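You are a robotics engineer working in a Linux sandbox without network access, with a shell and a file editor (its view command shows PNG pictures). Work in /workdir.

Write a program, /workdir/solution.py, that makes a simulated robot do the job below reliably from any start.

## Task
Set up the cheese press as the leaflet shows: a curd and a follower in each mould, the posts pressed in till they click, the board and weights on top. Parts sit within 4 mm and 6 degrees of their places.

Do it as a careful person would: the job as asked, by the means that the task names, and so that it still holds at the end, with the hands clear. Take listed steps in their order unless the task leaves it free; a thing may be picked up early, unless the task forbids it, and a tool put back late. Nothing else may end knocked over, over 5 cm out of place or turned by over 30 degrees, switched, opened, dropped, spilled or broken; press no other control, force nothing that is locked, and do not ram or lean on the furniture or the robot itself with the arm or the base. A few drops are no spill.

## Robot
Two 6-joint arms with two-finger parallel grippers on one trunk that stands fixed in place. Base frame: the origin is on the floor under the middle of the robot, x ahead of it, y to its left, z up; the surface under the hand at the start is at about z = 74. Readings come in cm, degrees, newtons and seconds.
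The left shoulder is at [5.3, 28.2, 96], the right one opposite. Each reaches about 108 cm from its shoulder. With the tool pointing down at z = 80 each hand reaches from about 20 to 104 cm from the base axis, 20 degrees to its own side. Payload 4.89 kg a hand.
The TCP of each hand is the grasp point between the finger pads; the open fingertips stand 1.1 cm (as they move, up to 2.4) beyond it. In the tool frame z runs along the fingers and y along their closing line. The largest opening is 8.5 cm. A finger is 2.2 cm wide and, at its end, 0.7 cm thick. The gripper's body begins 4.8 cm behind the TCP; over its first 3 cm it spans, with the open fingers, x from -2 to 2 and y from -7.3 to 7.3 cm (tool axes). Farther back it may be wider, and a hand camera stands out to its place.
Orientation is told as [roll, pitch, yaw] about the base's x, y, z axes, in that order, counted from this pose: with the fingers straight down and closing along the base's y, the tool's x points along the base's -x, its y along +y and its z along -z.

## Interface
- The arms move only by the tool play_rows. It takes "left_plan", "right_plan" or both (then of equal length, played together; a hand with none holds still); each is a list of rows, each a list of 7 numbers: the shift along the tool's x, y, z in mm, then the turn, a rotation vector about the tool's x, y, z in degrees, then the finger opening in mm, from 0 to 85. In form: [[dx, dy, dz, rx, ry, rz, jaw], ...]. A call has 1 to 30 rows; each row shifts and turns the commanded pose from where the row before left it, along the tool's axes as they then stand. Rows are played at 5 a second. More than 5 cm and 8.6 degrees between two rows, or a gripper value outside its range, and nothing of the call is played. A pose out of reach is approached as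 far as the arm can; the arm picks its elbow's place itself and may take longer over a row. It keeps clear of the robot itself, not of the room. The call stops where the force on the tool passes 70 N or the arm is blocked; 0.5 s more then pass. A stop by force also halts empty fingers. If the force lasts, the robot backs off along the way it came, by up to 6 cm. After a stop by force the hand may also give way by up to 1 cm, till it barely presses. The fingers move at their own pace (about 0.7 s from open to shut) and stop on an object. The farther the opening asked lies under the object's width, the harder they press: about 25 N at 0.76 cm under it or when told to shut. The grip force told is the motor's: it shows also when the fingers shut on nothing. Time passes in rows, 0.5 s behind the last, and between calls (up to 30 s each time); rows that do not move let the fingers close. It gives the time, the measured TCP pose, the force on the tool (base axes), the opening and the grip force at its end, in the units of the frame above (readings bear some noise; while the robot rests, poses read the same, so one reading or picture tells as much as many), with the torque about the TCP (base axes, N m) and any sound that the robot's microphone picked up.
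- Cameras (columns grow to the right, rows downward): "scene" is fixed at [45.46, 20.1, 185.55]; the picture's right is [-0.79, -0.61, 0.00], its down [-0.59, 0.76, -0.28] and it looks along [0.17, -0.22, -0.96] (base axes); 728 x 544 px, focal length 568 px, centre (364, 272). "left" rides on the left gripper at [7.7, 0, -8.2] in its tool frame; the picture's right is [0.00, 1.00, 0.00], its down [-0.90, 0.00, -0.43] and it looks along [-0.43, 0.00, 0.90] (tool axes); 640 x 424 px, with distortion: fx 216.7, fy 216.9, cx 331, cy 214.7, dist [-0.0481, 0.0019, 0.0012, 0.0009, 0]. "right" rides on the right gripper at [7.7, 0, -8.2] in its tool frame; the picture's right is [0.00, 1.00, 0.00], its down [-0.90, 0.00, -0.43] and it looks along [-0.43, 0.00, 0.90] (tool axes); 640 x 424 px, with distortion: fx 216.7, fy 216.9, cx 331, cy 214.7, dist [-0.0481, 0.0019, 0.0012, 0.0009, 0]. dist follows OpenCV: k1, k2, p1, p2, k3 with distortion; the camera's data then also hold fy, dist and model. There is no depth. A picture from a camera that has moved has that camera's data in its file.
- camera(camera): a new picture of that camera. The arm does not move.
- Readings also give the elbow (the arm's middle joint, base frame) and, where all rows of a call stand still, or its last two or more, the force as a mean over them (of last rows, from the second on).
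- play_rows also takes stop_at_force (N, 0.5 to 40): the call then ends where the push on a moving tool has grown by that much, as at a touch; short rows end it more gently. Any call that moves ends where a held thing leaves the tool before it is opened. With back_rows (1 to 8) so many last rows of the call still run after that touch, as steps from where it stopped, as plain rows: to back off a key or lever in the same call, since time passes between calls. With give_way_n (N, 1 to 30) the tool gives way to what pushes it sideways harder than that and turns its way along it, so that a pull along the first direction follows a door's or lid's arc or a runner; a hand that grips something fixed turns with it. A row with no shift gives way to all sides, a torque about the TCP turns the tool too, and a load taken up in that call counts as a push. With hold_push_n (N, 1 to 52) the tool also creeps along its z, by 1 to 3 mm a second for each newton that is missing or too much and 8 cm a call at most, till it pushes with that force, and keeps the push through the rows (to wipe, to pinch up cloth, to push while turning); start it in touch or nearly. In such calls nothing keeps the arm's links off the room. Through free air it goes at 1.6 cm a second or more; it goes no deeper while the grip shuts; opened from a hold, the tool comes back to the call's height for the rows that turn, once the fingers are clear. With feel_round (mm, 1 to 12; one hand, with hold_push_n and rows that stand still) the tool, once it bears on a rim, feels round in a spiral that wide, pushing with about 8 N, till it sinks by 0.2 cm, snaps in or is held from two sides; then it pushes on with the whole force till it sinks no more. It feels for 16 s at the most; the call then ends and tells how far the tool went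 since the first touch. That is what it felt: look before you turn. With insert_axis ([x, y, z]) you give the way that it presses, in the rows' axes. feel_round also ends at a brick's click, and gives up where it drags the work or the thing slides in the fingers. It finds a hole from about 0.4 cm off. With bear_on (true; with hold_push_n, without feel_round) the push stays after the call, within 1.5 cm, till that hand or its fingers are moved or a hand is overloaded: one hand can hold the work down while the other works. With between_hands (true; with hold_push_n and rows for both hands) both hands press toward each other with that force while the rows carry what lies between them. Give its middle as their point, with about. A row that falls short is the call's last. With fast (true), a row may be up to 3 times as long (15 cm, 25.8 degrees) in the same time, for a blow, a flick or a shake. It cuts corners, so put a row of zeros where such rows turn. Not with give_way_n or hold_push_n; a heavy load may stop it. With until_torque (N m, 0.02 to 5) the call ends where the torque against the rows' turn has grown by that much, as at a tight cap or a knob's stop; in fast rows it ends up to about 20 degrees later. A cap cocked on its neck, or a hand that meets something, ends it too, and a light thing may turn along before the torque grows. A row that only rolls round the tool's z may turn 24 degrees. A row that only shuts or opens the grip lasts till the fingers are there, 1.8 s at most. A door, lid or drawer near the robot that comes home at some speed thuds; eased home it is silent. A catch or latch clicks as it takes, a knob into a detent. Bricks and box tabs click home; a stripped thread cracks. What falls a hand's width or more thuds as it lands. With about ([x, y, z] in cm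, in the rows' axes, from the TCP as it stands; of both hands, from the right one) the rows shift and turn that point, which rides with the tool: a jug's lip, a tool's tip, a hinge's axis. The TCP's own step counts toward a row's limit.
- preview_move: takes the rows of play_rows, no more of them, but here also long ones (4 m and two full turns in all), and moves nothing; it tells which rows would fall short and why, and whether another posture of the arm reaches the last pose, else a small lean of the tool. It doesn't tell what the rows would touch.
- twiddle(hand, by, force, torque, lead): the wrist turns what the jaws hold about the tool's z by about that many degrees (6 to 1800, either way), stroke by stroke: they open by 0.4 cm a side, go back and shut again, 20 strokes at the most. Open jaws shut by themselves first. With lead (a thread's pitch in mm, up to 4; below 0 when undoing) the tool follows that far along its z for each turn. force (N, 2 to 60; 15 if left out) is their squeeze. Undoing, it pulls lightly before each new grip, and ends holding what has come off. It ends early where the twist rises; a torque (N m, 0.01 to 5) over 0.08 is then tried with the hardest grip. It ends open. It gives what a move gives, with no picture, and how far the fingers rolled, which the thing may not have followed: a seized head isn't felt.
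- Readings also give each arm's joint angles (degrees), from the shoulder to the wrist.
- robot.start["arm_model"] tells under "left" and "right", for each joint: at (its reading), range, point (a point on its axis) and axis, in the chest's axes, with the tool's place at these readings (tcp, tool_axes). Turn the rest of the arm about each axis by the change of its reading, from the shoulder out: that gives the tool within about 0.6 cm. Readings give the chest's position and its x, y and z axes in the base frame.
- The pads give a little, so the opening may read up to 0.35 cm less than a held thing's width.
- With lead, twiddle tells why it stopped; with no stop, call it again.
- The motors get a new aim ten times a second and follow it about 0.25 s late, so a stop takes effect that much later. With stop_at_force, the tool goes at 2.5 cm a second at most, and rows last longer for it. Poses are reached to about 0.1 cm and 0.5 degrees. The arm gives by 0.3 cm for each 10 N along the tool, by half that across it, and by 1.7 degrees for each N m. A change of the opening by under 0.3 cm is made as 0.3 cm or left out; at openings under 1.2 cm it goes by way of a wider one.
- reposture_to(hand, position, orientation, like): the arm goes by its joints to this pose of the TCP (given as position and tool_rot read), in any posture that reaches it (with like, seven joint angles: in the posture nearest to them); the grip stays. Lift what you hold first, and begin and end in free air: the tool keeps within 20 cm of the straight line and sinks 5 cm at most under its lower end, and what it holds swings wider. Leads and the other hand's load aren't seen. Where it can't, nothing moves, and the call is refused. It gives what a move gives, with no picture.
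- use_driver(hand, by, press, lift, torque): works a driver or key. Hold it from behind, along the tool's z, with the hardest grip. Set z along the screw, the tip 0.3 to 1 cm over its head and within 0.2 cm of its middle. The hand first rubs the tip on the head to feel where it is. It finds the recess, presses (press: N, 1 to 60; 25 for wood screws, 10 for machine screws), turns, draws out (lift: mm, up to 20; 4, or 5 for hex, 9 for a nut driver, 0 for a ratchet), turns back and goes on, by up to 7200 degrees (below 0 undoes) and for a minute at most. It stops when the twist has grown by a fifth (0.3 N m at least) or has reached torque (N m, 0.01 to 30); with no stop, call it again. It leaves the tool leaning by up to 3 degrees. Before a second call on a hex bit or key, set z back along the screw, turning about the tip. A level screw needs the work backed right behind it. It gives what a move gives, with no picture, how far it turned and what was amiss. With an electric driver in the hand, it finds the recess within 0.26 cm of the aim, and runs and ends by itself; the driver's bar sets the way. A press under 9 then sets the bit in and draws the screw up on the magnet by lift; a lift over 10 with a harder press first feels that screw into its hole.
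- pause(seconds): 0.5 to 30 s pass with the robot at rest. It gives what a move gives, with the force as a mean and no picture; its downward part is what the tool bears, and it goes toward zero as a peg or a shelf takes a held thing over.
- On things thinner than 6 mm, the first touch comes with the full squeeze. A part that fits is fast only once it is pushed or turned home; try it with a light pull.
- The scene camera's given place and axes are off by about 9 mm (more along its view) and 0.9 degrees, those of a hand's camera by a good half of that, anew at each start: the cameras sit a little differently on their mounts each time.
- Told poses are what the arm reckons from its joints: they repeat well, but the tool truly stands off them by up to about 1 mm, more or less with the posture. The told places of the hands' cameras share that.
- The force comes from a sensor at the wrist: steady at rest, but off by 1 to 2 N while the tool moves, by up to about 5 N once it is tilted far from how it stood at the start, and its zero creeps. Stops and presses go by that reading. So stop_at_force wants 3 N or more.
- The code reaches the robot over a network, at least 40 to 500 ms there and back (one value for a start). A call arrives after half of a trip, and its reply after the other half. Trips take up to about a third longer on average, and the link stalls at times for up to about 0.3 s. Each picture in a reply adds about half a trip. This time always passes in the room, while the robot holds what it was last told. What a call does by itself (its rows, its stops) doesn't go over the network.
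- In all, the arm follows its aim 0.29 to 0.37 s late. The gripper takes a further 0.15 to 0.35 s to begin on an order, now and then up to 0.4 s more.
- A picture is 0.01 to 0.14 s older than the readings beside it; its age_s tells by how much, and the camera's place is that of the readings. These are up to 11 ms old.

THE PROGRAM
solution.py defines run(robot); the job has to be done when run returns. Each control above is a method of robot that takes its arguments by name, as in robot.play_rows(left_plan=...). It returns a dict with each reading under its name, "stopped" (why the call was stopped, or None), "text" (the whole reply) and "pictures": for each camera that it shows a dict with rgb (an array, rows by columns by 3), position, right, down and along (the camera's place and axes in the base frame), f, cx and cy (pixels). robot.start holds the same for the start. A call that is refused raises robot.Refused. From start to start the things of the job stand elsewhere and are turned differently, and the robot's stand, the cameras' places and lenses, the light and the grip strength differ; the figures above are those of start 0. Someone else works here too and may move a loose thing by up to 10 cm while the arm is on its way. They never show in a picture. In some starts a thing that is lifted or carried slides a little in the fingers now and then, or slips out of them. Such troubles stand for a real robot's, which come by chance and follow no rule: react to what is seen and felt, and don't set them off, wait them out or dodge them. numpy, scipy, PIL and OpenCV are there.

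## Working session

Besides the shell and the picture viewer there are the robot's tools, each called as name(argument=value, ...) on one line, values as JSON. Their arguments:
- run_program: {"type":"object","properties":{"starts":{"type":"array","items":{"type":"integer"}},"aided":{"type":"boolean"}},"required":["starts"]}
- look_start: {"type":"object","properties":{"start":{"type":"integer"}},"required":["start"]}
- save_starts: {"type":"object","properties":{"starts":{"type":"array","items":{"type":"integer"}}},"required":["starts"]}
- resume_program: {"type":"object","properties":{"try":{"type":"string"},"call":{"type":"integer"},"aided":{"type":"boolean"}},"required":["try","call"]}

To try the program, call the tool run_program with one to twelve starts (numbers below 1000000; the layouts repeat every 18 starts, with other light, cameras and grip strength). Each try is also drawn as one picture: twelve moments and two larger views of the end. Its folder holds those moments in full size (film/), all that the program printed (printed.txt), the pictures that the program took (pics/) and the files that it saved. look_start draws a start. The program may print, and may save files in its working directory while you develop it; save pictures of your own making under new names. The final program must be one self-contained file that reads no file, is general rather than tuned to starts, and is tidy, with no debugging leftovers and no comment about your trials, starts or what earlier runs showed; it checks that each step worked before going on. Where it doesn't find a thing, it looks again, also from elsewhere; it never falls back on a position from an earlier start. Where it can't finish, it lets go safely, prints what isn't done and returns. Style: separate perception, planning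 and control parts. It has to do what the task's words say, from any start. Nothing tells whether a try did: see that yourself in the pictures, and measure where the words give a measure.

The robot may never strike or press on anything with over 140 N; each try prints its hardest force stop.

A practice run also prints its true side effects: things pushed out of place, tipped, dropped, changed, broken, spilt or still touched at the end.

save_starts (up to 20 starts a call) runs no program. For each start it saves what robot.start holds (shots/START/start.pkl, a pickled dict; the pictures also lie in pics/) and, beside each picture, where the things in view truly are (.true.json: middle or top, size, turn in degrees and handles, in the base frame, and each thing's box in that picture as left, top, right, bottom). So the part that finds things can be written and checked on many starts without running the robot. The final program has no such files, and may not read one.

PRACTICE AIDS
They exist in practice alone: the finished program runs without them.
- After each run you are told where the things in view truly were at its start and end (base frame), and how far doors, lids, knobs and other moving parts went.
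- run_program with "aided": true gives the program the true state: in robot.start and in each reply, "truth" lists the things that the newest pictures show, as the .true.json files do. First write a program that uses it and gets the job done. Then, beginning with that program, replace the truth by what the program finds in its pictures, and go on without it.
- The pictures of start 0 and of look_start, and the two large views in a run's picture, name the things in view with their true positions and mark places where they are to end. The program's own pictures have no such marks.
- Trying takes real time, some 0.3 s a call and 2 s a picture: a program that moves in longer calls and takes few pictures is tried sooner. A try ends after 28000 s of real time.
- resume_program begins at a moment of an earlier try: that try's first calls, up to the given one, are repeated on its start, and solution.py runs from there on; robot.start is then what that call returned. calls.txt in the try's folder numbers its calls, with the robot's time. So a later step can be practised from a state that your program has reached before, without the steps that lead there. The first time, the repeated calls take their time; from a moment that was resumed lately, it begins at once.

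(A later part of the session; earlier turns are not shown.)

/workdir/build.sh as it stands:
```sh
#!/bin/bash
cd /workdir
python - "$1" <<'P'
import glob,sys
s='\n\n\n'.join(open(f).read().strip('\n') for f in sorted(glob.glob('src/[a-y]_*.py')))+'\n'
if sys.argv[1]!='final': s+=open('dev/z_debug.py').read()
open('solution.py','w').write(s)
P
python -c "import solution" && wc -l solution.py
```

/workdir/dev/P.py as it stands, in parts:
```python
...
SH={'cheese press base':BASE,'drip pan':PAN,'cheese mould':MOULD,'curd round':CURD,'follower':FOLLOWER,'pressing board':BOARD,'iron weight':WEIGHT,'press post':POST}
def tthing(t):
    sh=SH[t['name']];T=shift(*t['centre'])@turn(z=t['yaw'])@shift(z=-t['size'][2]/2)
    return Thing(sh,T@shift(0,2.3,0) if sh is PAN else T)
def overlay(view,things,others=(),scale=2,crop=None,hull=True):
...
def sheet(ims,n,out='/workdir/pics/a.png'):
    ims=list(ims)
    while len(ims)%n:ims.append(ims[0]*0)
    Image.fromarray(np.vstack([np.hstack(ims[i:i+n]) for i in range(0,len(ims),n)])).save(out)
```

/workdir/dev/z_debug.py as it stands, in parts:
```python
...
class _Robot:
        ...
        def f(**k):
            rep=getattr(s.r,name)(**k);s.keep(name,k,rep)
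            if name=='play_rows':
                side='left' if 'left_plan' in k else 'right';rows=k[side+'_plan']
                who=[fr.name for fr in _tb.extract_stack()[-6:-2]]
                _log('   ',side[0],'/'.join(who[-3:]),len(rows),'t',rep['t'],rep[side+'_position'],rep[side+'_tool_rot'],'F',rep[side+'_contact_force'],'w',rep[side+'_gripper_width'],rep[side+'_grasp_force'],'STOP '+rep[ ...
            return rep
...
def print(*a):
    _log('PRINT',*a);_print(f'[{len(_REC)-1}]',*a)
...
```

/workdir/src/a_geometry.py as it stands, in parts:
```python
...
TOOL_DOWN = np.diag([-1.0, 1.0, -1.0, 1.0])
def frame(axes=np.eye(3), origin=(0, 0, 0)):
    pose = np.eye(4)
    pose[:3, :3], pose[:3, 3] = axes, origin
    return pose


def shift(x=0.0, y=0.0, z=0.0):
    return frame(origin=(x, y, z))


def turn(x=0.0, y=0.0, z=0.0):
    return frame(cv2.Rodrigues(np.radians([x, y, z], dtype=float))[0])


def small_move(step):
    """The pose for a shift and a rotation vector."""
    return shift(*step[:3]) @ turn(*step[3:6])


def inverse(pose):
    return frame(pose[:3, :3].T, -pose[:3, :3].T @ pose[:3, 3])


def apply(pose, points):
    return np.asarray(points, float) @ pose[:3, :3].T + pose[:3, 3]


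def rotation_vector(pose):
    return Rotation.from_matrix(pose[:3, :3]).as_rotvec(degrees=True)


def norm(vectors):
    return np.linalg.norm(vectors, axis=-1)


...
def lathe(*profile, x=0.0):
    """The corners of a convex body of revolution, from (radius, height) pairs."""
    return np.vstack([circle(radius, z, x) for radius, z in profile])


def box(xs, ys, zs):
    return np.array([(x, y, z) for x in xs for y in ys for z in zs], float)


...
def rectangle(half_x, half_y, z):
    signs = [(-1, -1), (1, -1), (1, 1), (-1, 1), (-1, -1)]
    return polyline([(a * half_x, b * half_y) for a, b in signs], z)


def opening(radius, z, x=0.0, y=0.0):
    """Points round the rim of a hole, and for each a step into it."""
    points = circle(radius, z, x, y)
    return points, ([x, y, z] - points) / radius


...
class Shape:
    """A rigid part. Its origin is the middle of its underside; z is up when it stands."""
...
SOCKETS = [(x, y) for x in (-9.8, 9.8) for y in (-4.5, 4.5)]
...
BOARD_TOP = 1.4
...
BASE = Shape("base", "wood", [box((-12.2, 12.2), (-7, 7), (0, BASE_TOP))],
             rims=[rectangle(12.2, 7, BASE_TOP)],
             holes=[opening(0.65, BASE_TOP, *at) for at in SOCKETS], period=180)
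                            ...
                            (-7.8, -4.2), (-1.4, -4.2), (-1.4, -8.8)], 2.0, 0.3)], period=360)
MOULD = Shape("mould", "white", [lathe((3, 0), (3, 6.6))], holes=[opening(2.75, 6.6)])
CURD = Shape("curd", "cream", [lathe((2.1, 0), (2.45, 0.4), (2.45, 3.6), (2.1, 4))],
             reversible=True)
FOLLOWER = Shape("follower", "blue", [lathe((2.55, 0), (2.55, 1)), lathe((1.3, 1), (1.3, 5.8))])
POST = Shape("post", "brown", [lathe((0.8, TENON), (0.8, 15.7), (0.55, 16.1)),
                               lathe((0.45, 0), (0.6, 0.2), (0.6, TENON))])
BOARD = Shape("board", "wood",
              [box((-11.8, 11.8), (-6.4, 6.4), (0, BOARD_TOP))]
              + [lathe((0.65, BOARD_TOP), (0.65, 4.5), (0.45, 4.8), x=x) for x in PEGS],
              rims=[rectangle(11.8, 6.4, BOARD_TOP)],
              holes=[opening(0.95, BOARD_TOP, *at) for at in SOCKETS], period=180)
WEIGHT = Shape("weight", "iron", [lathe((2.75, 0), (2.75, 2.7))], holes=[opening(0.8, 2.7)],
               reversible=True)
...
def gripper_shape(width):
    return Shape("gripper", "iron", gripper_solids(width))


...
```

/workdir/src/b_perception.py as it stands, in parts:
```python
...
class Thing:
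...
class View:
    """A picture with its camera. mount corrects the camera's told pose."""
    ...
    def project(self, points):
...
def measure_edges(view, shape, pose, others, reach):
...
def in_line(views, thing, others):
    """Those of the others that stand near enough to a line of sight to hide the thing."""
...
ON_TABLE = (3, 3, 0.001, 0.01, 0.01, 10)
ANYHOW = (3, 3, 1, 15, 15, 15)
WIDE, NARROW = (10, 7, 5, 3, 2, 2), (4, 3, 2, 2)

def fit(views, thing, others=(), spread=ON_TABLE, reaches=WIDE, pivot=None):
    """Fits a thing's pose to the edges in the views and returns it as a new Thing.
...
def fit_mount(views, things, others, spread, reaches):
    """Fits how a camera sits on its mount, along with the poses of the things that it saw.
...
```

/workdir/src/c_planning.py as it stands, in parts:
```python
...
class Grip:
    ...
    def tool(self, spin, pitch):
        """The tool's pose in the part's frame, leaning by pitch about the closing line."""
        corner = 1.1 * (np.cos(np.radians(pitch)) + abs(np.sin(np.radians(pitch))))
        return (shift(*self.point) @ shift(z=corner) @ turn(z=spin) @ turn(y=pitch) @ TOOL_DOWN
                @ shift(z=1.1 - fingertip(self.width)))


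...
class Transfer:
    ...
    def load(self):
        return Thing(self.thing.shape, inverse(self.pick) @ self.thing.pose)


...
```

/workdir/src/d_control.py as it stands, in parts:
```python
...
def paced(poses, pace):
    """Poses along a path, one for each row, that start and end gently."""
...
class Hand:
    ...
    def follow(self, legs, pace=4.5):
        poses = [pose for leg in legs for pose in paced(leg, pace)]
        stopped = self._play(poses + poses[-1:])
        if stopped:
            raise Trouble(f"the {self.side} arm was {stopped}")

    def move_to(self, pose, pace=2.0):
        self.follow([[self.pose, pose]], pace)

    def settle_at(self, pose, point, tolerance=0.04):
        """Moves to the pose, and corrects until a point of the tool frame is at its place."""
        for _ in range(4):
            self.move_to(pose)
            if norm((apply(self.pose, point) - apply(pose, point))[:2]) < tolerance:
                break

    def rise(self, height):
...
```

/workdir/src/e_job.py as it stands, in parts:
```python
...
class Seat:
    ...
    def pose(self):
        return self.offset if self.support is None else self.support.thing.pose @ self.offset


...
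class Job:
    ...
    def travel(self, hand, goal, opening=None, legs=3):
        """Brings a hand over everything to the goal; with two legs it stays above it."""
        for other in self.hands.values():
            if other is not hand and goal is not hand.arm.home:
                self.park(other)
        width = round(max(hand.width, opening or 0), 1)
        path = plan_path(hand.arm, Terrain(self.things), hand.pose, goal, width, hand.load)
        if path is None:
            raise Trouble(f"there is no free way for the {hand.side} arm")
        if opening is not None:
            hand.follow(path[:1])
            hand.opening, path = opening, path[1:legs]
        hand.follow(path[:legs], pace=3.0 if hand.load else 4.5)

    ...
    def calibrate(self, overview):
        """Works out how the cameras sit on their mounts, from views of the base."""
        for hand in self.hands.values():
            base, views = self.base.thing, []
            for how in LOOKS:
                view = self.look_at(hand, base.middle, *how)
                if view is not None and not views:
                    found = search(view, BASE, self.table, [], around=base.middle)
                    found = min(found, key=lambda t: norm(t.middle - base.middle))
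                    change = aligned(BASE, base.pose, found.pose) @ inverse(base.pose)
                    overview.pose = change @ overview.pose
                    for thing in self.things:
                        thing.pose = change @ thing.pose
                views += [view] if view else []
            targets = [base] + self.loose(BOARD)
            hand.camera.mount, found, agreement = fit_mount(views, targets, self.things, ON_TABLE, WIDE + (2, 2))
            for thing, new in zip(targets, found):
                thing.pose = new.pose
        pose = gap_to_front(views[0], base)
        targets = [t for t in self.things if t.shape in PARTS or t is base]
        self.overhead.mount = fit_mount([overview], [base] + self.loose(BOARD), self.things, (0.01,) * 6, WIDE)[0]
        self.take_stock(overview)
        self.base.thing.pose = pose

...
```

View /workdir/pics/b.png

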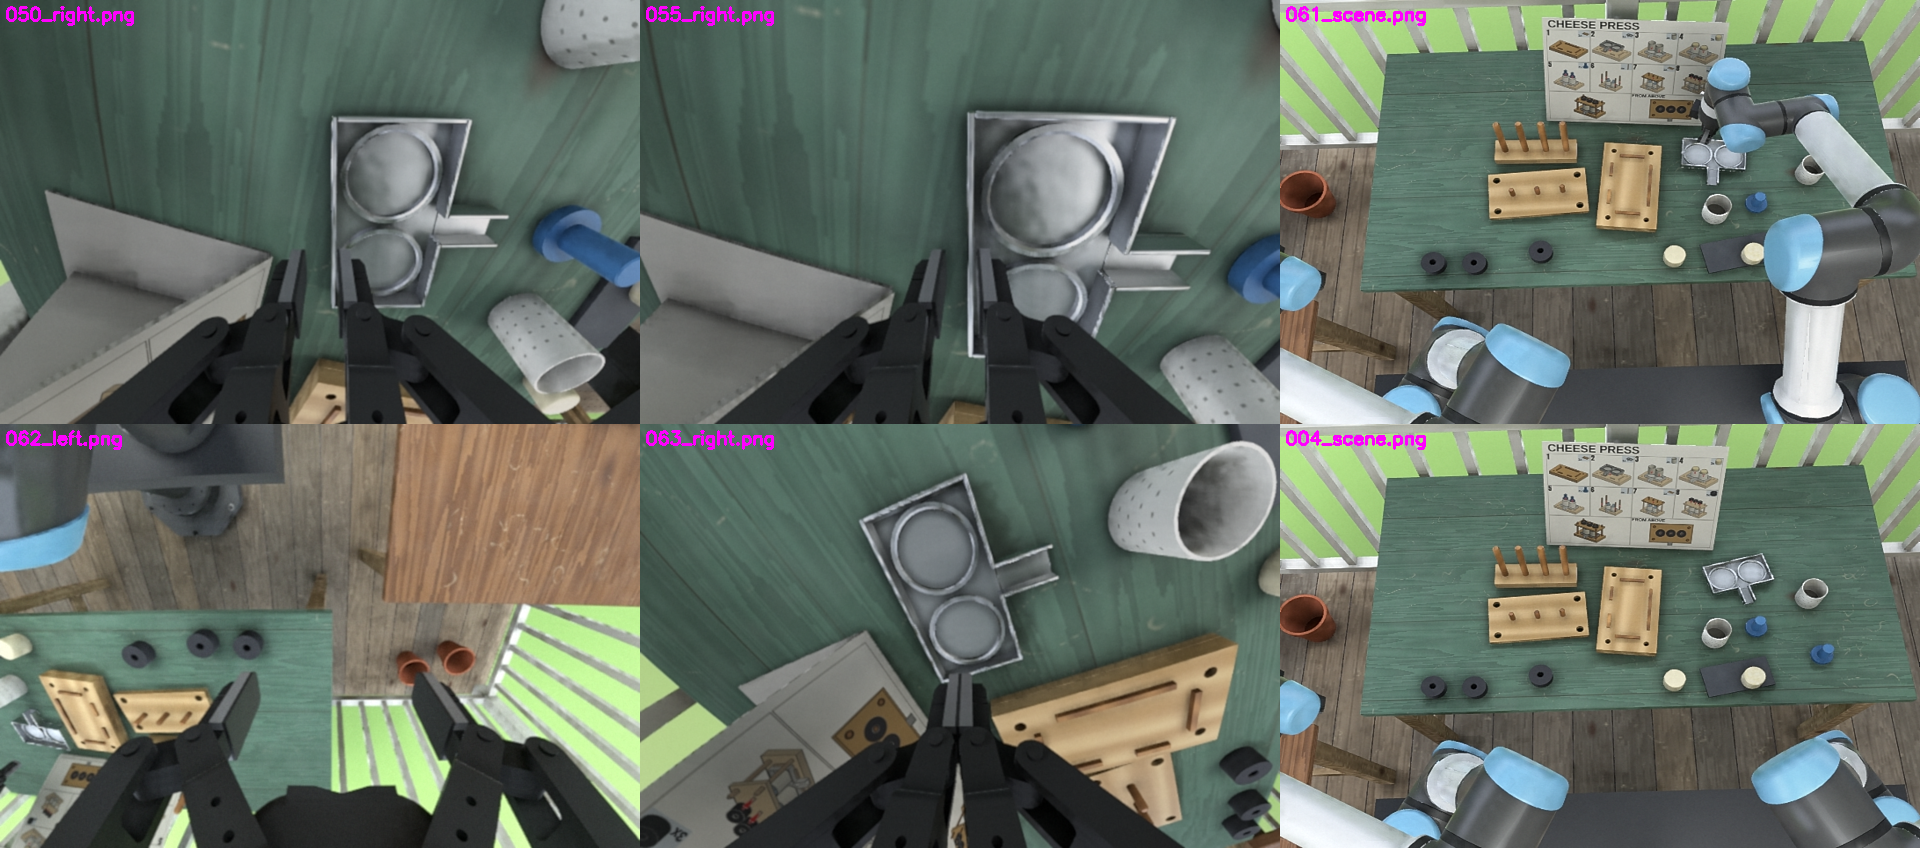

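```bash
cd /workdir; cat >> dev/P.py <<'E'
def load_run(d):
    d=d if '/' in d else glob.glob(f'/workdir/runs/{d}')[0]
    rec=pickle.load(open(d+'/rec.pkl','rb'));files=sorted(glob.glob(d+'/pics/*.png'),key=lambda f:int(f.split('/')[-1].split('_')[0]))
    class Pic(dict):
        def __missing__(s,k): return np.array(Image.open(s['file']).convert('RGB'))
    js=[(f,json.load(open(f[:-3]+'json'))) for f in files]
    for name,k,rep in rec:
        for c,p in list(rep['pictures'].items()):
            m=[i for i,(f,j) in enumerate(js) if f.endswith(c+'.png') and np.allclose(j['position'],p['position'],atol=.011)]
            if m: rep['pictures'][c]=Pic(p,file=js.pop(m[0])[0])
    return rec
def rpose(rep,side): return frame(Rotation.from_euler('xyz',rep[side+'_tool_rot'],degrees=True).as_matrix(),rep[side+'_position'])@TOOL_DOWN
def get_view(rec,i,mount=np.eye(4)):
    c=rec[i][1]['camera'];st=rec[0][2];first=View(st['pictures'][c],np.eye(4));v=View(rec[i][2]['pictures'][c],mount,first.green);v.side=c;v.truth=rec[i][2].get('truth')
    if c!='scene':
        v.tool=v.told@inverse(first.told)@rpose(st,c);w=[r[2][c+'_gripper_width'] for r in rec[:i] if c+'_gripper_width' in r[2]][-1];v.gripper=[Thing(gripper_shape(round(w,1)),v.tool)]
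    return v
E
cat > dev/t6.py <<'E'
exec(open('dev/P.py').read())
rec=load_run('004_start0')
print([k for k in rec[213][2] if 'left' not in k and 'right' not in k],rec[213][2].get('heard'));print(rec[205][2]['stopped'])
cmd={s:rpose(rec[0][2],s) for s in('left','right')}
for i,(n,k,r) in enumerate(rec):
    if n!='play_rows':continue
    s='left' if 'left_plan' in k else 'right';old=cmd[s]
    for row in k[s+'_plan']: cmd[s]=cmd[s]@shift(*np.array(row[:3])/10)@turn(*row[3:6])
    m=rpose(r,s)
    if r['stopped']: cmd[s][2,3]=m[2,3]
    if 186<i<262:print(i,s[0],len(k[s+'_plan']),'move %.2f %.2f'%(norm((cmd[s]-old)[:3,3]),norm(rotation_vector(inverse(old)@cmd[s]))),'err',(m-cmd[s])[:3,3],rotation_vector(m@inverse(cmd[s])),'F' if 'stop_at_force' in k else '','STOP' if r['stopped'] else '')
E
python dev/t6.py; grep "calibrate" runs/004_start7/log.txt | grep -v follow | cut -c1-220
```

```text
['stopped', 'text', 't', 'chest position', 'chest axes', 'heard', 'truth', 'pictures'] snap
stopped in row 8 (right hand): the force on the tool changed by as much as was asked; the commanded pose now lies on the row's line, as far along as the tool got
187 r 7 move 16.74 14.41 err [ 0.1  -0.13 -0.08] [-0.33  0.19  0.01]  
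189 r 2 move 0.05 0.00 err [ 0.09 -0.12 -0.13] [-0.33  0.19  0.01]  
190 r 2 move 0.13 2.19 err [ 0.09 -0.17 -0.11] [-0.19 -0.08 -0.09]  
191 r 12 move 5.72 0.32 err [ 0.14 -0.15 -0.08] [-0.28  0.1  -0.19] F 
193 r 2 move 0.10 1.27 err [ 0.16 -0.13 -0.09] [-0.13 -0.16  0.26]  
194 r 2 move 0.00 0.00 err [ 0.15 -0.13 -0.09] [-0.13 -0.16  0.26]  
195 r 7 move 2.00 0.00 err [ 0.15 -0.15 -0.12] [-0.13 -0.16  0.16]  
196 r 20 move 29.90 13.13 err [ 0.09 -0.18 -0.01] [-0.07 -0.04  0.  ]  
198 r 2 move 0.08 0.36 err [ 0.11 -0.16 -0.02] [-0.14 -0.26  0.02]  
199 r 6 move 4.04 0.23 err [ 0.14 -0.14 -0.03] [-0.19  0.15  0.08]  
201 r 2 move 0.01 0.41 err [ 0.15 -0.15 -0.01] [0.06 0.03 0.07]  
202 r 2 move 0.02 0.28 err [ 0.14 -0.15 -0.02] [-0.46  0.09  0.03]  
203 r 2 move 0.01 0.53 err [ 0.15 -0.15 -0.02] [-0.23  0.06  0.01]  
204 r 2 move 0.01 0.23 err [ 0.15 -0.16 -0.03] [-0.    0.04 -0.01]  
205 r 8 move 1.89 0.00 err [ 0.15 -0.13  0.  ] [ 0.02 -0.06 -0.01] F STOP
206 r 2 move 0.00 0.00 err [ 0.15 -0.14  0.  ] [ 0.02 -0.06 -0.01]  
207 r 5 move 5.62 0.00 err [ 0.15 -0.14 -0.02] [-0.    0.04 -0.01]  
209 r 2 move 0.02 0.00 err [ 0.15 -0.14 -0.04] [ 0.02 -0.06 -0.01]  
210 r 8 move 2.01 10.52 err [ 0.17 -0.17  0.01] [-0.17 -0.11  0.09]  
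211 r 2 move 0.06 0.22 err [ 0.18 -0.2   0.04] [-0.36 -0.16  0.19]  
212 r 4 move 0.48 0.22 err [ 0.19 -0.17  0.  ] [-0.22  0.08  0.29] F STOP
213 r 16 move 0.00 0.00 err [ 0.18 -0.16 -0.03] [-0.22  0.08  0.29]  
214 r 5 move 3.00 0.00 err [ 0.18 -0.17 -0.08] [-0.22  0.08  0.29]  
215 r 20 move 67.27 15.10 err [ 0.17 -0.15  0.04] [-0.02  0.18 -0.1 ]  
216 l 2 move 0.00 0.00 err [-0.04 -0.17 -0.04] [-0.06  0.19 -0.09]  
217 l 19 move 65.99 60.68 err [-0.13 -0.26 -0.13] [-0.02  0.06 -0.06]  
219 l 5 move 5.65 0.00 err [-0.13 -0.28 -0.1 ] [-0.02  0.06 -0.06]  
220 l 2 move 0.06 0.74 err [-0.14 -0.3  -0.05] [-0.19  0.16 -0.23]  
221 l 12 move 5.75 0.26 err [-0.19 -0.34 -0.09] [-0.37  0.26 -0.41] F 
223 l 2 move 0.04 0.85 err [-0.14 -0.31 -0.11] [ 0.22  0.26 -0.08]  
224 l 2 move 0.00 0.00 err [-0.14 -0.32 -0.11] [ 0.08  0.23 -0.08]  
225 l 7 move 2.00 0.00 err [-0.13 -0.31 -0.13] [ 0.13  0.31 -0.08]  
226 l 21 move 25.23 74.72 err [-0.22 -0.27 -0.08] [-0.31  0.23 -0.16]  
228 l 2 move 0.05 0.38 err [-0.26 -0.27 -0.09] [ 0.01  0.15 -0.17]  
229 l 6 move 4.08 0.33 err [-0.25 -0.32 -0.08] [-0.03 -0.14 -0.17]  
231 l 2 move 0.03 0.14 err [-0.23 -0.34 -0.06] [-0.07 -0.27 -0.19]  
232 l 2 move 0.04 0.14 err [-0.23 -0.27 -0.06] [-0.02  0.29 -0.21]  
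233 l 2 move 0.07 0.57 err [-0.21 -0.27 -0.11] [-0.05  0.16 -0.23]  
234 l 2 move 0.05 0.14 err [-0.18 -0.28 -0.06] [-0.09  0.03 -0.26]  
235 l 8 move 2.00 0.00 err [-0.17 -0.26  0.  ] [-0.09  0.03 -0.26] F STOP
236 l 2 move 0.00 0.00 err [-0.17 -0.25  0.  ] [-0.09  0.03 -0.26]  
237 l 5 move 5.66 0.00 err [-0.17 -0.3  -0.06] [-0.09  0.03 -0.26]  
239 l 2 move 0.06 0.00 err [-0.17 -0.3   0.01] [-0.09  0.03 -0.26]  
240 l 5 move 1.96 1.02 err [-0.2  -0.29 -0.03] [-0.06  0.12 -0.26]  
241 l 2 move 0.05 0.10 err [-0.22 -0.28  0.03] [-0.06  0.12 -0.16]  
242 l 4 move 0.54 0.10 err [-0.22 -0.31  0.  ] [-0.04  0.22 -0.16] F STOP
243 l 16 move 0.00 0.00 err [-0.2  -0.3  -0.05] [-0.04  0.22 -0.06]  
244 l 5 move 3.00 0.00 err [-0.14 -0.29 -0.08] [-0.06  0.12 -0.06]  
245 l 2 move 0.00 0.00 err [-0.14 -0.29 -0.09] [-0.06  0.12 -0.06]  
246 l 8 move 20.02 31.34 err [-0.1  -0.24 -0.05] [-0.2  -0.02 -0.12]  
248 l 2 move 0.00 0.00 err [-0.11 -0.28 -0.07] [-0.13  0.05 -0.12]  
249 l 2 move 0.07 0.42 err [-0.2  -0.3  -0.08] [-0.2  -0.02 -0.03]  
250 l 12 move 5.68 0.13 err [-0.19 -0.24 -0.11] [ 0.01  0.19 -0.34] F 
252 l 2 move 0.10 0.84 err [-0.13 -0.26 -0.11] [-0.2  -0.02 -0.43]  
253 l 2 move 0.00 0.00 err [-0.13 -0.26 -0.11] [-0.2  -0.02 -0.43]  
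254 l 7 move 2.00 0.00 err [-0.16 -0.23 -0.12] [-0.2  -0.02 -0.43]  
255 l 27 move 41.07 0.61 err [-0.2  -0.28 -0.08] [ 0.01  0.05 -0.3 ]  
257 l 2 move 0.32 0.16 err [-0.19 -0.22 -0.07] [ 0.14  0.14 -0.33]  
258 l 5 move 3.91 0.16 err [-0.26 -0.22 -0.07] [-0.07  0.   -0.39]  
260 l 2 move 0.06 0.29 err [-0.25 -0.3  -0.08] [0.07 0.2  0.08]  
261 l 2 move 0.08 0.53 err [-0.23 -0.2  -0.11] [-0.2   0.12 -0.07]  
[6] search < calibrate base: base m0.57 at [64.41  0.1  75.8 ] h173.8 t0.0 ERR [ 0.01  0.2  -0.  ] tilt 0 dyaw -0.2
[18] fit_mount < calibrate [-0.37  0.43 -0.17] [ 0.24  0.36 -0.3 ] agree [0.92 0.97 0.96 1.   0.9 ] base m0.00 at [64.4  -0.15 75.8 ] h173.7 t0.0 ERR [-0.   -0.05 -0.  ] tilt 0 dyaw -0.3 | board m0.00 at [63.4  21.94 76.
[22] search < calibrate base: base m0.39 at [65.3  -0.55 75.8 ] h174.2 t0.0 ERR [ 0.9  -0.45  0.  ] tilt 0 dyaw 0.2
[34] fit_mount < calibrate [ 0.27 -0.23  0.19] [-0.27 -0.37  0.12] agree [0.51 0.36 0.66 0.08 0.22] base m0.00 at [65.05 -0.51 75.8 ] h173.8 t0.0 ERR [ 0.65 -0.41 -0.  ] tilt 0 dyaw -0.2 | board m0.00 at [63.67 21.67 76.
[34] fit_mount < calibrate [-1.59 -1.45 -1.05] [-0.06 -0.2  -0.68] agree [0.98] base m0.00 at [65.05 -0.5  75.8 ] h173.8 t0.0 ERR [ 0.65 -0.4  -0.  ] tilt 0 dyaw -0.2 | board m0.00 at [63.67 21.67 76.4 ] h93.9 t0.0 ERR [
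```

```bash
cd /workdir; cat > dev/t7.py <<'E'
exec(open('dev/P.py').read())
rng=np.random.default_rng(0)
for run in ('004_start0','004_start7'):
    rec=load_run(run);T=[tthing(t) for t in rec[3][2]['truth'] if t['name'] in SH]
    for side in('left','right'):
        vs=[get_view(rec,i) for i in range(4,35) if rec[i][0]=='camera' and rec[i][1]['camera']==side]
        tg=[t for t in T if t.shape in(BASE,BOARD)]
        M,th,ag=fit_mount(vs,tg,T,ON_TABLE,(20,14)+WIDE+(2,2));print(run,side,M[:3,3],rotation_vector(M),np.array(ag))
        for name,reaches in(('w',WIDE),('24',(24,24,16,16,10,10,7,5,3,2)),('36',(36,30,24,20,16,12,10,7,5,3,2))):
            ok=0;rng=np.random.default_rng(0);t0=time.time()
            for k in range(12):
                e=small_move(rng.normal(size=6)*[.6,.6,.6,.7,.7,.7])
                for v in vs:v.pose=v.told@M@e
                d=shift(*rng.normal(size=2)*.6);T2=[Thing(t.shape,d@t.pose) for t in T]
                m,_,ag=fit_mount(vs,[t for t in T2 if t.shape in(BASE,BOARD)],T2,ON_TABLE,reaches);ok+=min(ag)>.7
            print('  ',name,ok,round(time.time()-t0))
E
python dev/t7.py
```

```text
004_start0 left [ 0.14 -0.26  0.32] [ 0.37  0.31 -0.13] [1.   0.99 1.   1.   0.99]
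   w 1 3
   24 10 6
   36 11 6
004_start0 right [0.13 0.05 0.43] [ 0.08 -0.52 -0.1 ] [0.99 0.8  0.98 1.   0.98]
   w 1 3
   24 11 5
   36 12 6
004_start7 left [-0.37  0.43 -0.17] [ 0.24  0.36 -0.3 ] [0.92 0.97 0.96 1.   0.9 ]
   w 1 3
   24 10 5
   36 11 7
004_start7 right [ 0.49 -0.25  1.05] [-0.08  0.33  0.53] [0.97 0.98 0.96 1.   0.94]
   w 1 3
   24 11 6
   36 12 6
```

```bash
cd /workdir; cat > dev/t8.py <<'E'
exec(open('dev/P.py').read())
rec=load_run('004_start0');M={'left':small_move([.14,-.26,.32,.37,.31,-.13]),'right':small_move([.13,.05,.43,.08,-.52,-.1])}
ims=[]
for i,sh,r in((148,FOLLOWER,70),(152,FOLLOWER,70),(160,FOLLOWER,70),(123,CURD,70),(126,CURD,70),(120,MOULD,70),(328,WEIGHT,70),(332,WEIGHT,70),(230,POST,70),(309,BOARD,280),(325,BOARD,280),(238,POST,70)):
    v=get_view(rec,i,M[rec[i][1]['camera']]);T=[tthing(t) for t in v.truth if t['name'] in SH]
    t=min((t for t in T if t.shape is sh),key=lambda t:norm(t.middle-v.tool[:3,3]))
    f=fit([v],t,T,(.05,.05,.02,.01,.01,1),NARROW)
    ims.append(overlay(v,[f],[o for o in T if o is not t],scale=245/r,crop=(*v.project(f.middle),r)))
sheet(ims,4)
E
python dev/t8.py
```

```text
(no output)
```

View /workdir/pics/a.png

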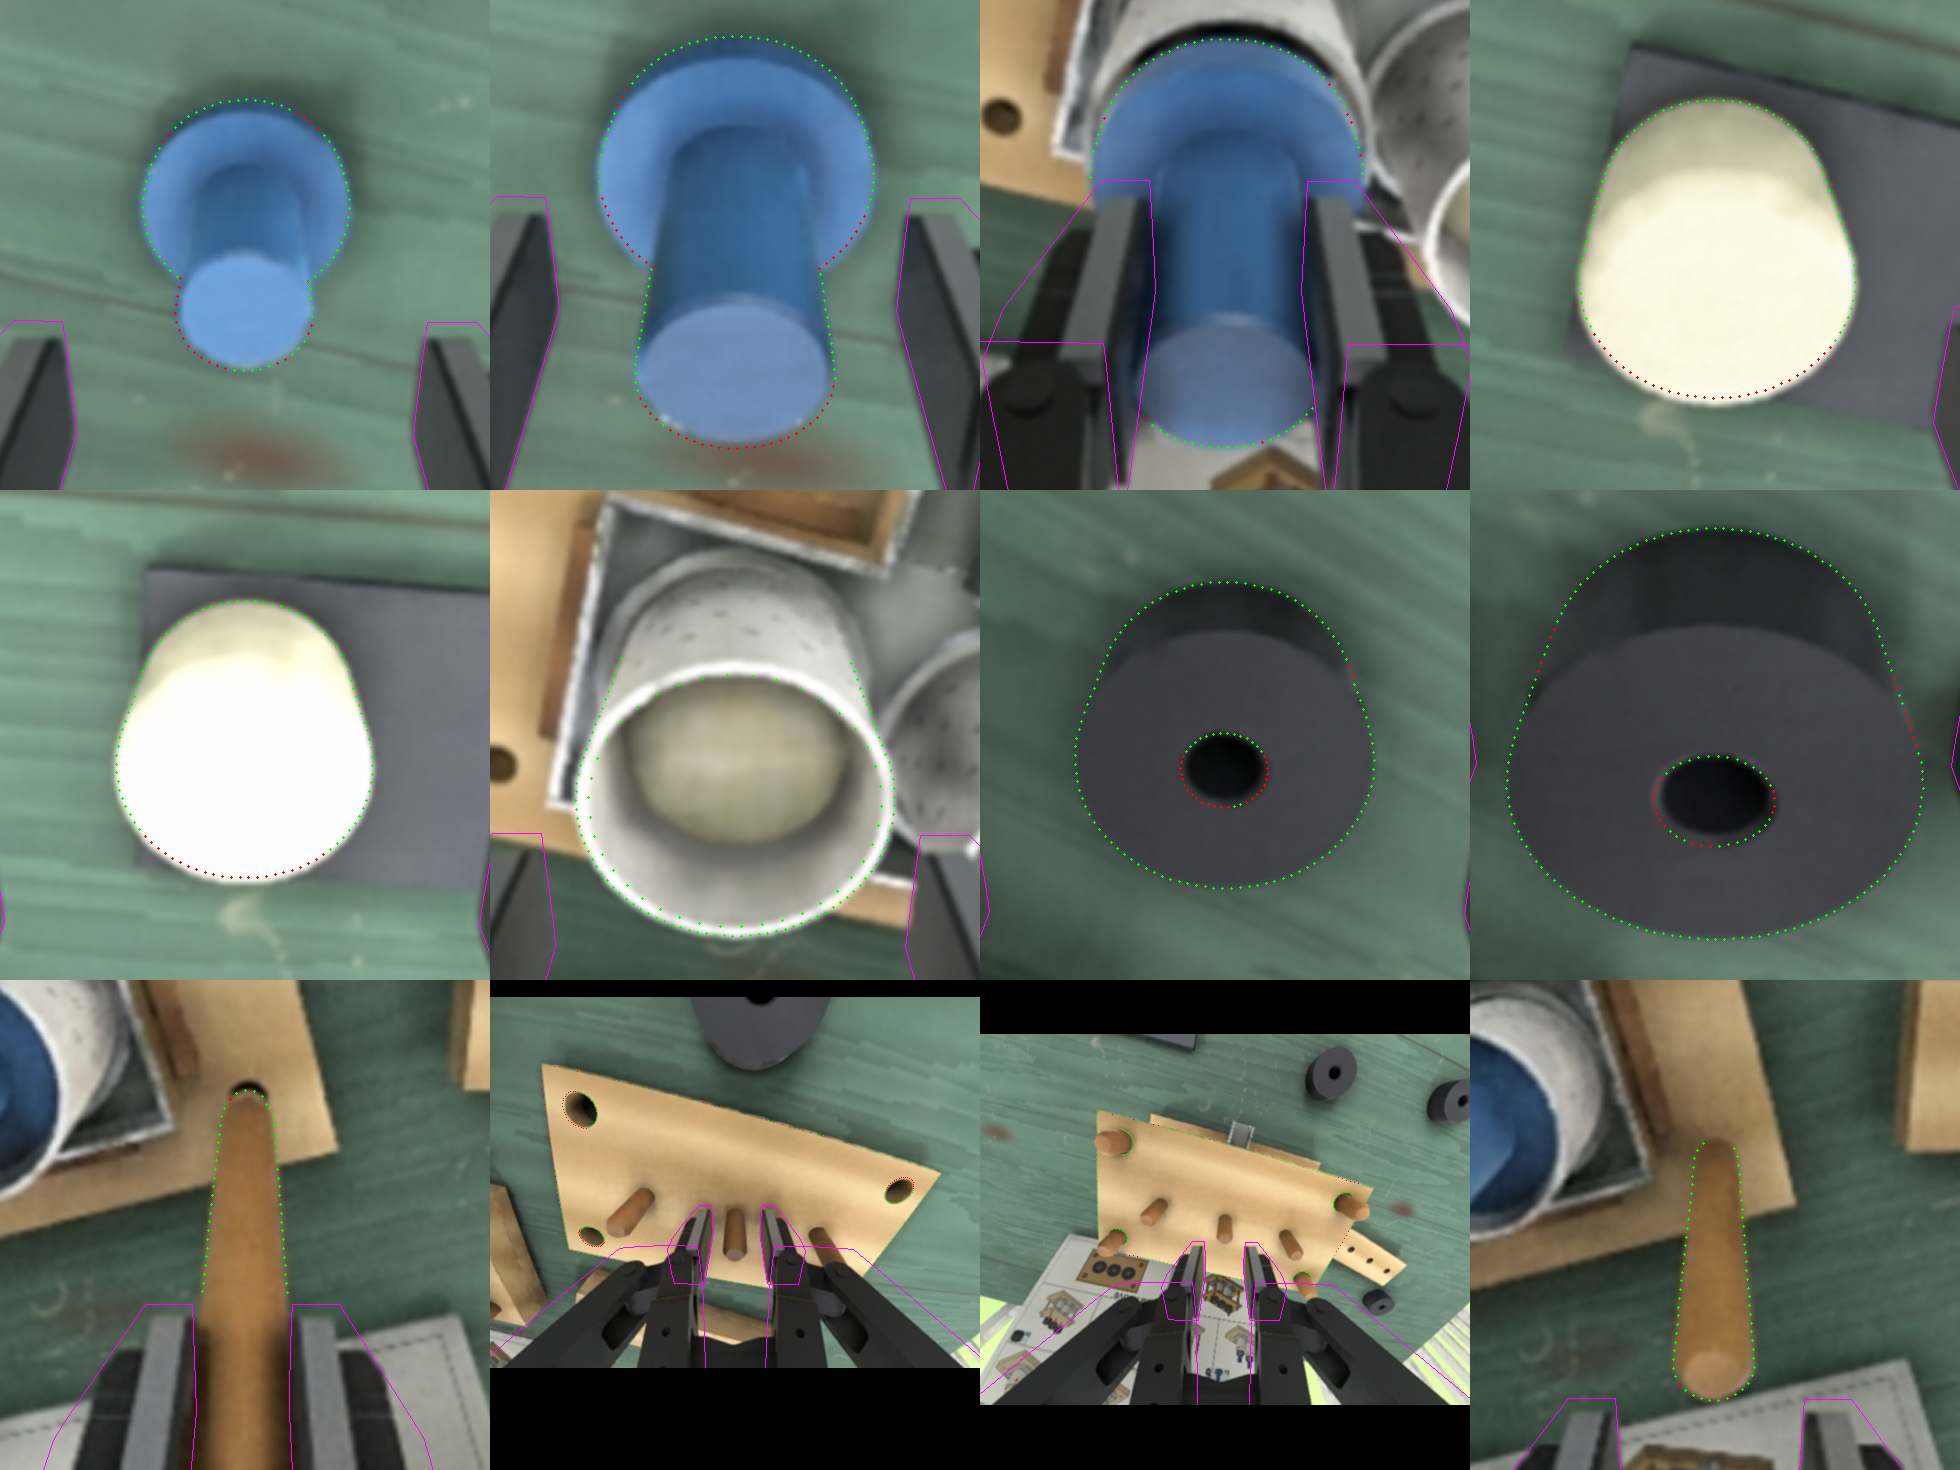

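```bash
cd /workdir; cat > dev/t9.py <<'E'
exec(open('dev/P.py').read())
rec=load_run('004_start0');M={'left':small_move([.14,-.26,.32,.37,.31,-.13]),'right':small_move([.13,.05,.43,.08,-.52,-.1])}
def data(ids,sh):
    out=[]
    for i in ids:
        v=get_view(rec,i,M[rec[i][1]['camera']]);T=[tthing(t) for t in v.truth if t['name'] in SH]
        t=min((t for t in T if t.shape is sh),key=lambda t:norm(t.middle-v.tool[:3,3]));t.pose[2,3]=round(t.pose[2,3]+.02,1)
        out.append((v,t.pose,[o for o in T if o is not t]))
    return out
def opt(name,make,x,D):
    def score(x):
        sh=make(*x);s=0;n=0;m=[]
        for v,p,o in D:
            f=fit([v],Thing(sh,p),o,ON_TABLE,(3,2,2));e=measure_edges(v,sh,f.pose,in_line([v],f,o),2);s+=(e.weights*np.exp(-e.offsets**2/.8)).sum();n+=e.expected;m.append(f.match)
        return s/n,m
    x=np.array(x,float);b=score(x)[0]
    for st in(.1,.05,.025):
        for rep in range(2):
            for k in range(len(x)):
                for sg in(1,-1):
                    y=x.copy();y[k]+=sg*st
                    if y[k]>0 and (s:=score(y)[0])>b+1e-3:x,b=y,s;break
    print(name,x.round(3).tolist(),round(b,2),np.array(score(x)[1]))
opt('follower',lambda r,h,c,rs,cs:Shape('f','blue',[lathe((r-c,0),(r,c),(r,h)),lathe((rs,h),(rs,5.8-cs),(rs-cs,5.8))]),[2.55,1.2,.15,1.3,.1],data([148,152,168,172],FOLLOWER))
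opt('curd',lambda r,c,c2:Shape('c','cream',[lathe((r-c,0),(r,c),(r,4-c2),(r-c2,4))]),[2.45,.25,.25],data([123,126,130],CURD))
opt('weight',lambda r,b,h:Shape('w','iron',[lathe((r,0),(r,h))],holes=[opening(b,h)]),[2.75,.75,2.7],data([328,332],WEIGHT))
ids=[i for i in range(301,310) if rec[i][0]=='camera']
opt('board',lambda h,b,x,y:Shape('b','wood',[box((-x,x),(-y,y),(0,h))]+BOARD.solids[1:],rims=[rectangle(x,y,h)],holes=[opening(b,h,*a) for a in SOCKETS],period=180),[1.4,.9,11.8,6.4],data(ids+[6,9],BOARD))
opt('mould',lambda r,b:Shape('m','white',[lathe((r,0),(r,6.6))],holes=[opening(b,6.6)]),[3,2.75],data([59,63,79,83],MOULD))
E
python dev/t9.py
```

```text
follower [2.55, 1.2, 0.15, 1.3, 0.1] 0.83 [0.89 0.95 0.82 0.92]
curd [2.45, 0.3, 0.25] 0.95 [1. 1. 1.]
weight [2.75, 0.75, 2.7] 0.79 [0.92 0.86]
board [1.375, 0.9, 11.8, 6.4] 0.93 [1.   0.99 1.   1.  ]
mould [3.0, 2.775] 0.91 [1.   0.96 1.   0.97]
```

```bash
cd /workdir; python - <<'E'
def sub(p,*pairs):
    s=open(p).read()
    for a,b in pairs:
        assert a in s,a
        s=s.replace(a,b)
    open(p,'w').write(s)
sub('src/a_geometry.py',
 ('opening(2.75, 6.6)','opening(2.78, 6.6)'),
 ('lathe((2.1, 0), (2.45, 0.4), (2.45, 3.6), (2.1, 4))','lathe((2.18, 0), (2.45, 0.27), (2.45, 3.73), (2.18, 4))'),
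 ('[lathe((2.55, 0), (2.55, 1)), lathe((1.3, 1), (1.3, 5.8))])','[lathe((2.4, 0), (2.55, 0.15), (2.55, 1.2)),\n                                      lathe((1.3, 1.2), (1.3, 5.7), (1.2, 5.8))])'),
 ('opening(0.95, BOARD_TOP','opening(0.9, BOARD_TOP'),('opening(0.8, 2.7)','opening(0.75, 2.7)'))
sub('src/b_perception.py',
 ('WIDE, NARROW = (10, 7, 5, 3, 2, 2), (4, 3, 2, 2)','NARROW = (4, 3, 2, 2)\nWIDE = (10, 7, 5) + NARROW[1:]\nWIDEST = (36, 30, 24, 20, 16, 12) + WIDE'))
sub('src/e_job.py',('ON_TABLE, WIDE + (2, 2))','ON_TABLE, WIDEST)'),
 ('''        if opening is not None:
            hand.follow(path[:1])
''','''        if opening is not None and opening != hand.opening:
            hand.follow(path[:1])
'''))
sub('src/d_control.py',
 ('''        poses = [pose for leg in legs for pose in paced(leg, pace)]
''','''        poses = [pose for leg in legs if not np.allclose(leg[0], leg[-1], atol=0.002)
                 for pose in paced(leg, pace)]
'''),
 ('''        for _ in range(4):
            self.move_to(pose)
            if norm((apply(self.pose, point) - apply(pose, point))[:2]) < tolerance:
                break
''','''        if not np.allclose(pose[:3, :3], self.pose[:3, :3], atol=0.008):
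            self.move_to(pose)
        for _ in range(4):
            error = apply(pose, point) - apply(self.pose, point)
            if norm(error * [1, 1, 0.3]) < tolerance:
                break
            self.move_to(shift(*error) @ self.pose)
'''),('tolerance=0.04','tolerance=0.05'))
E
cat > dev/sub.py <<'E'
def sub(p,*pairs):
    s=open(p).read()
    for a,b in pairs:
        assert a in s,a
        s=s.replace(a,b)
    open(p,'w').write(s)
E
./build.sh
```

```text
1459 solution.py
```

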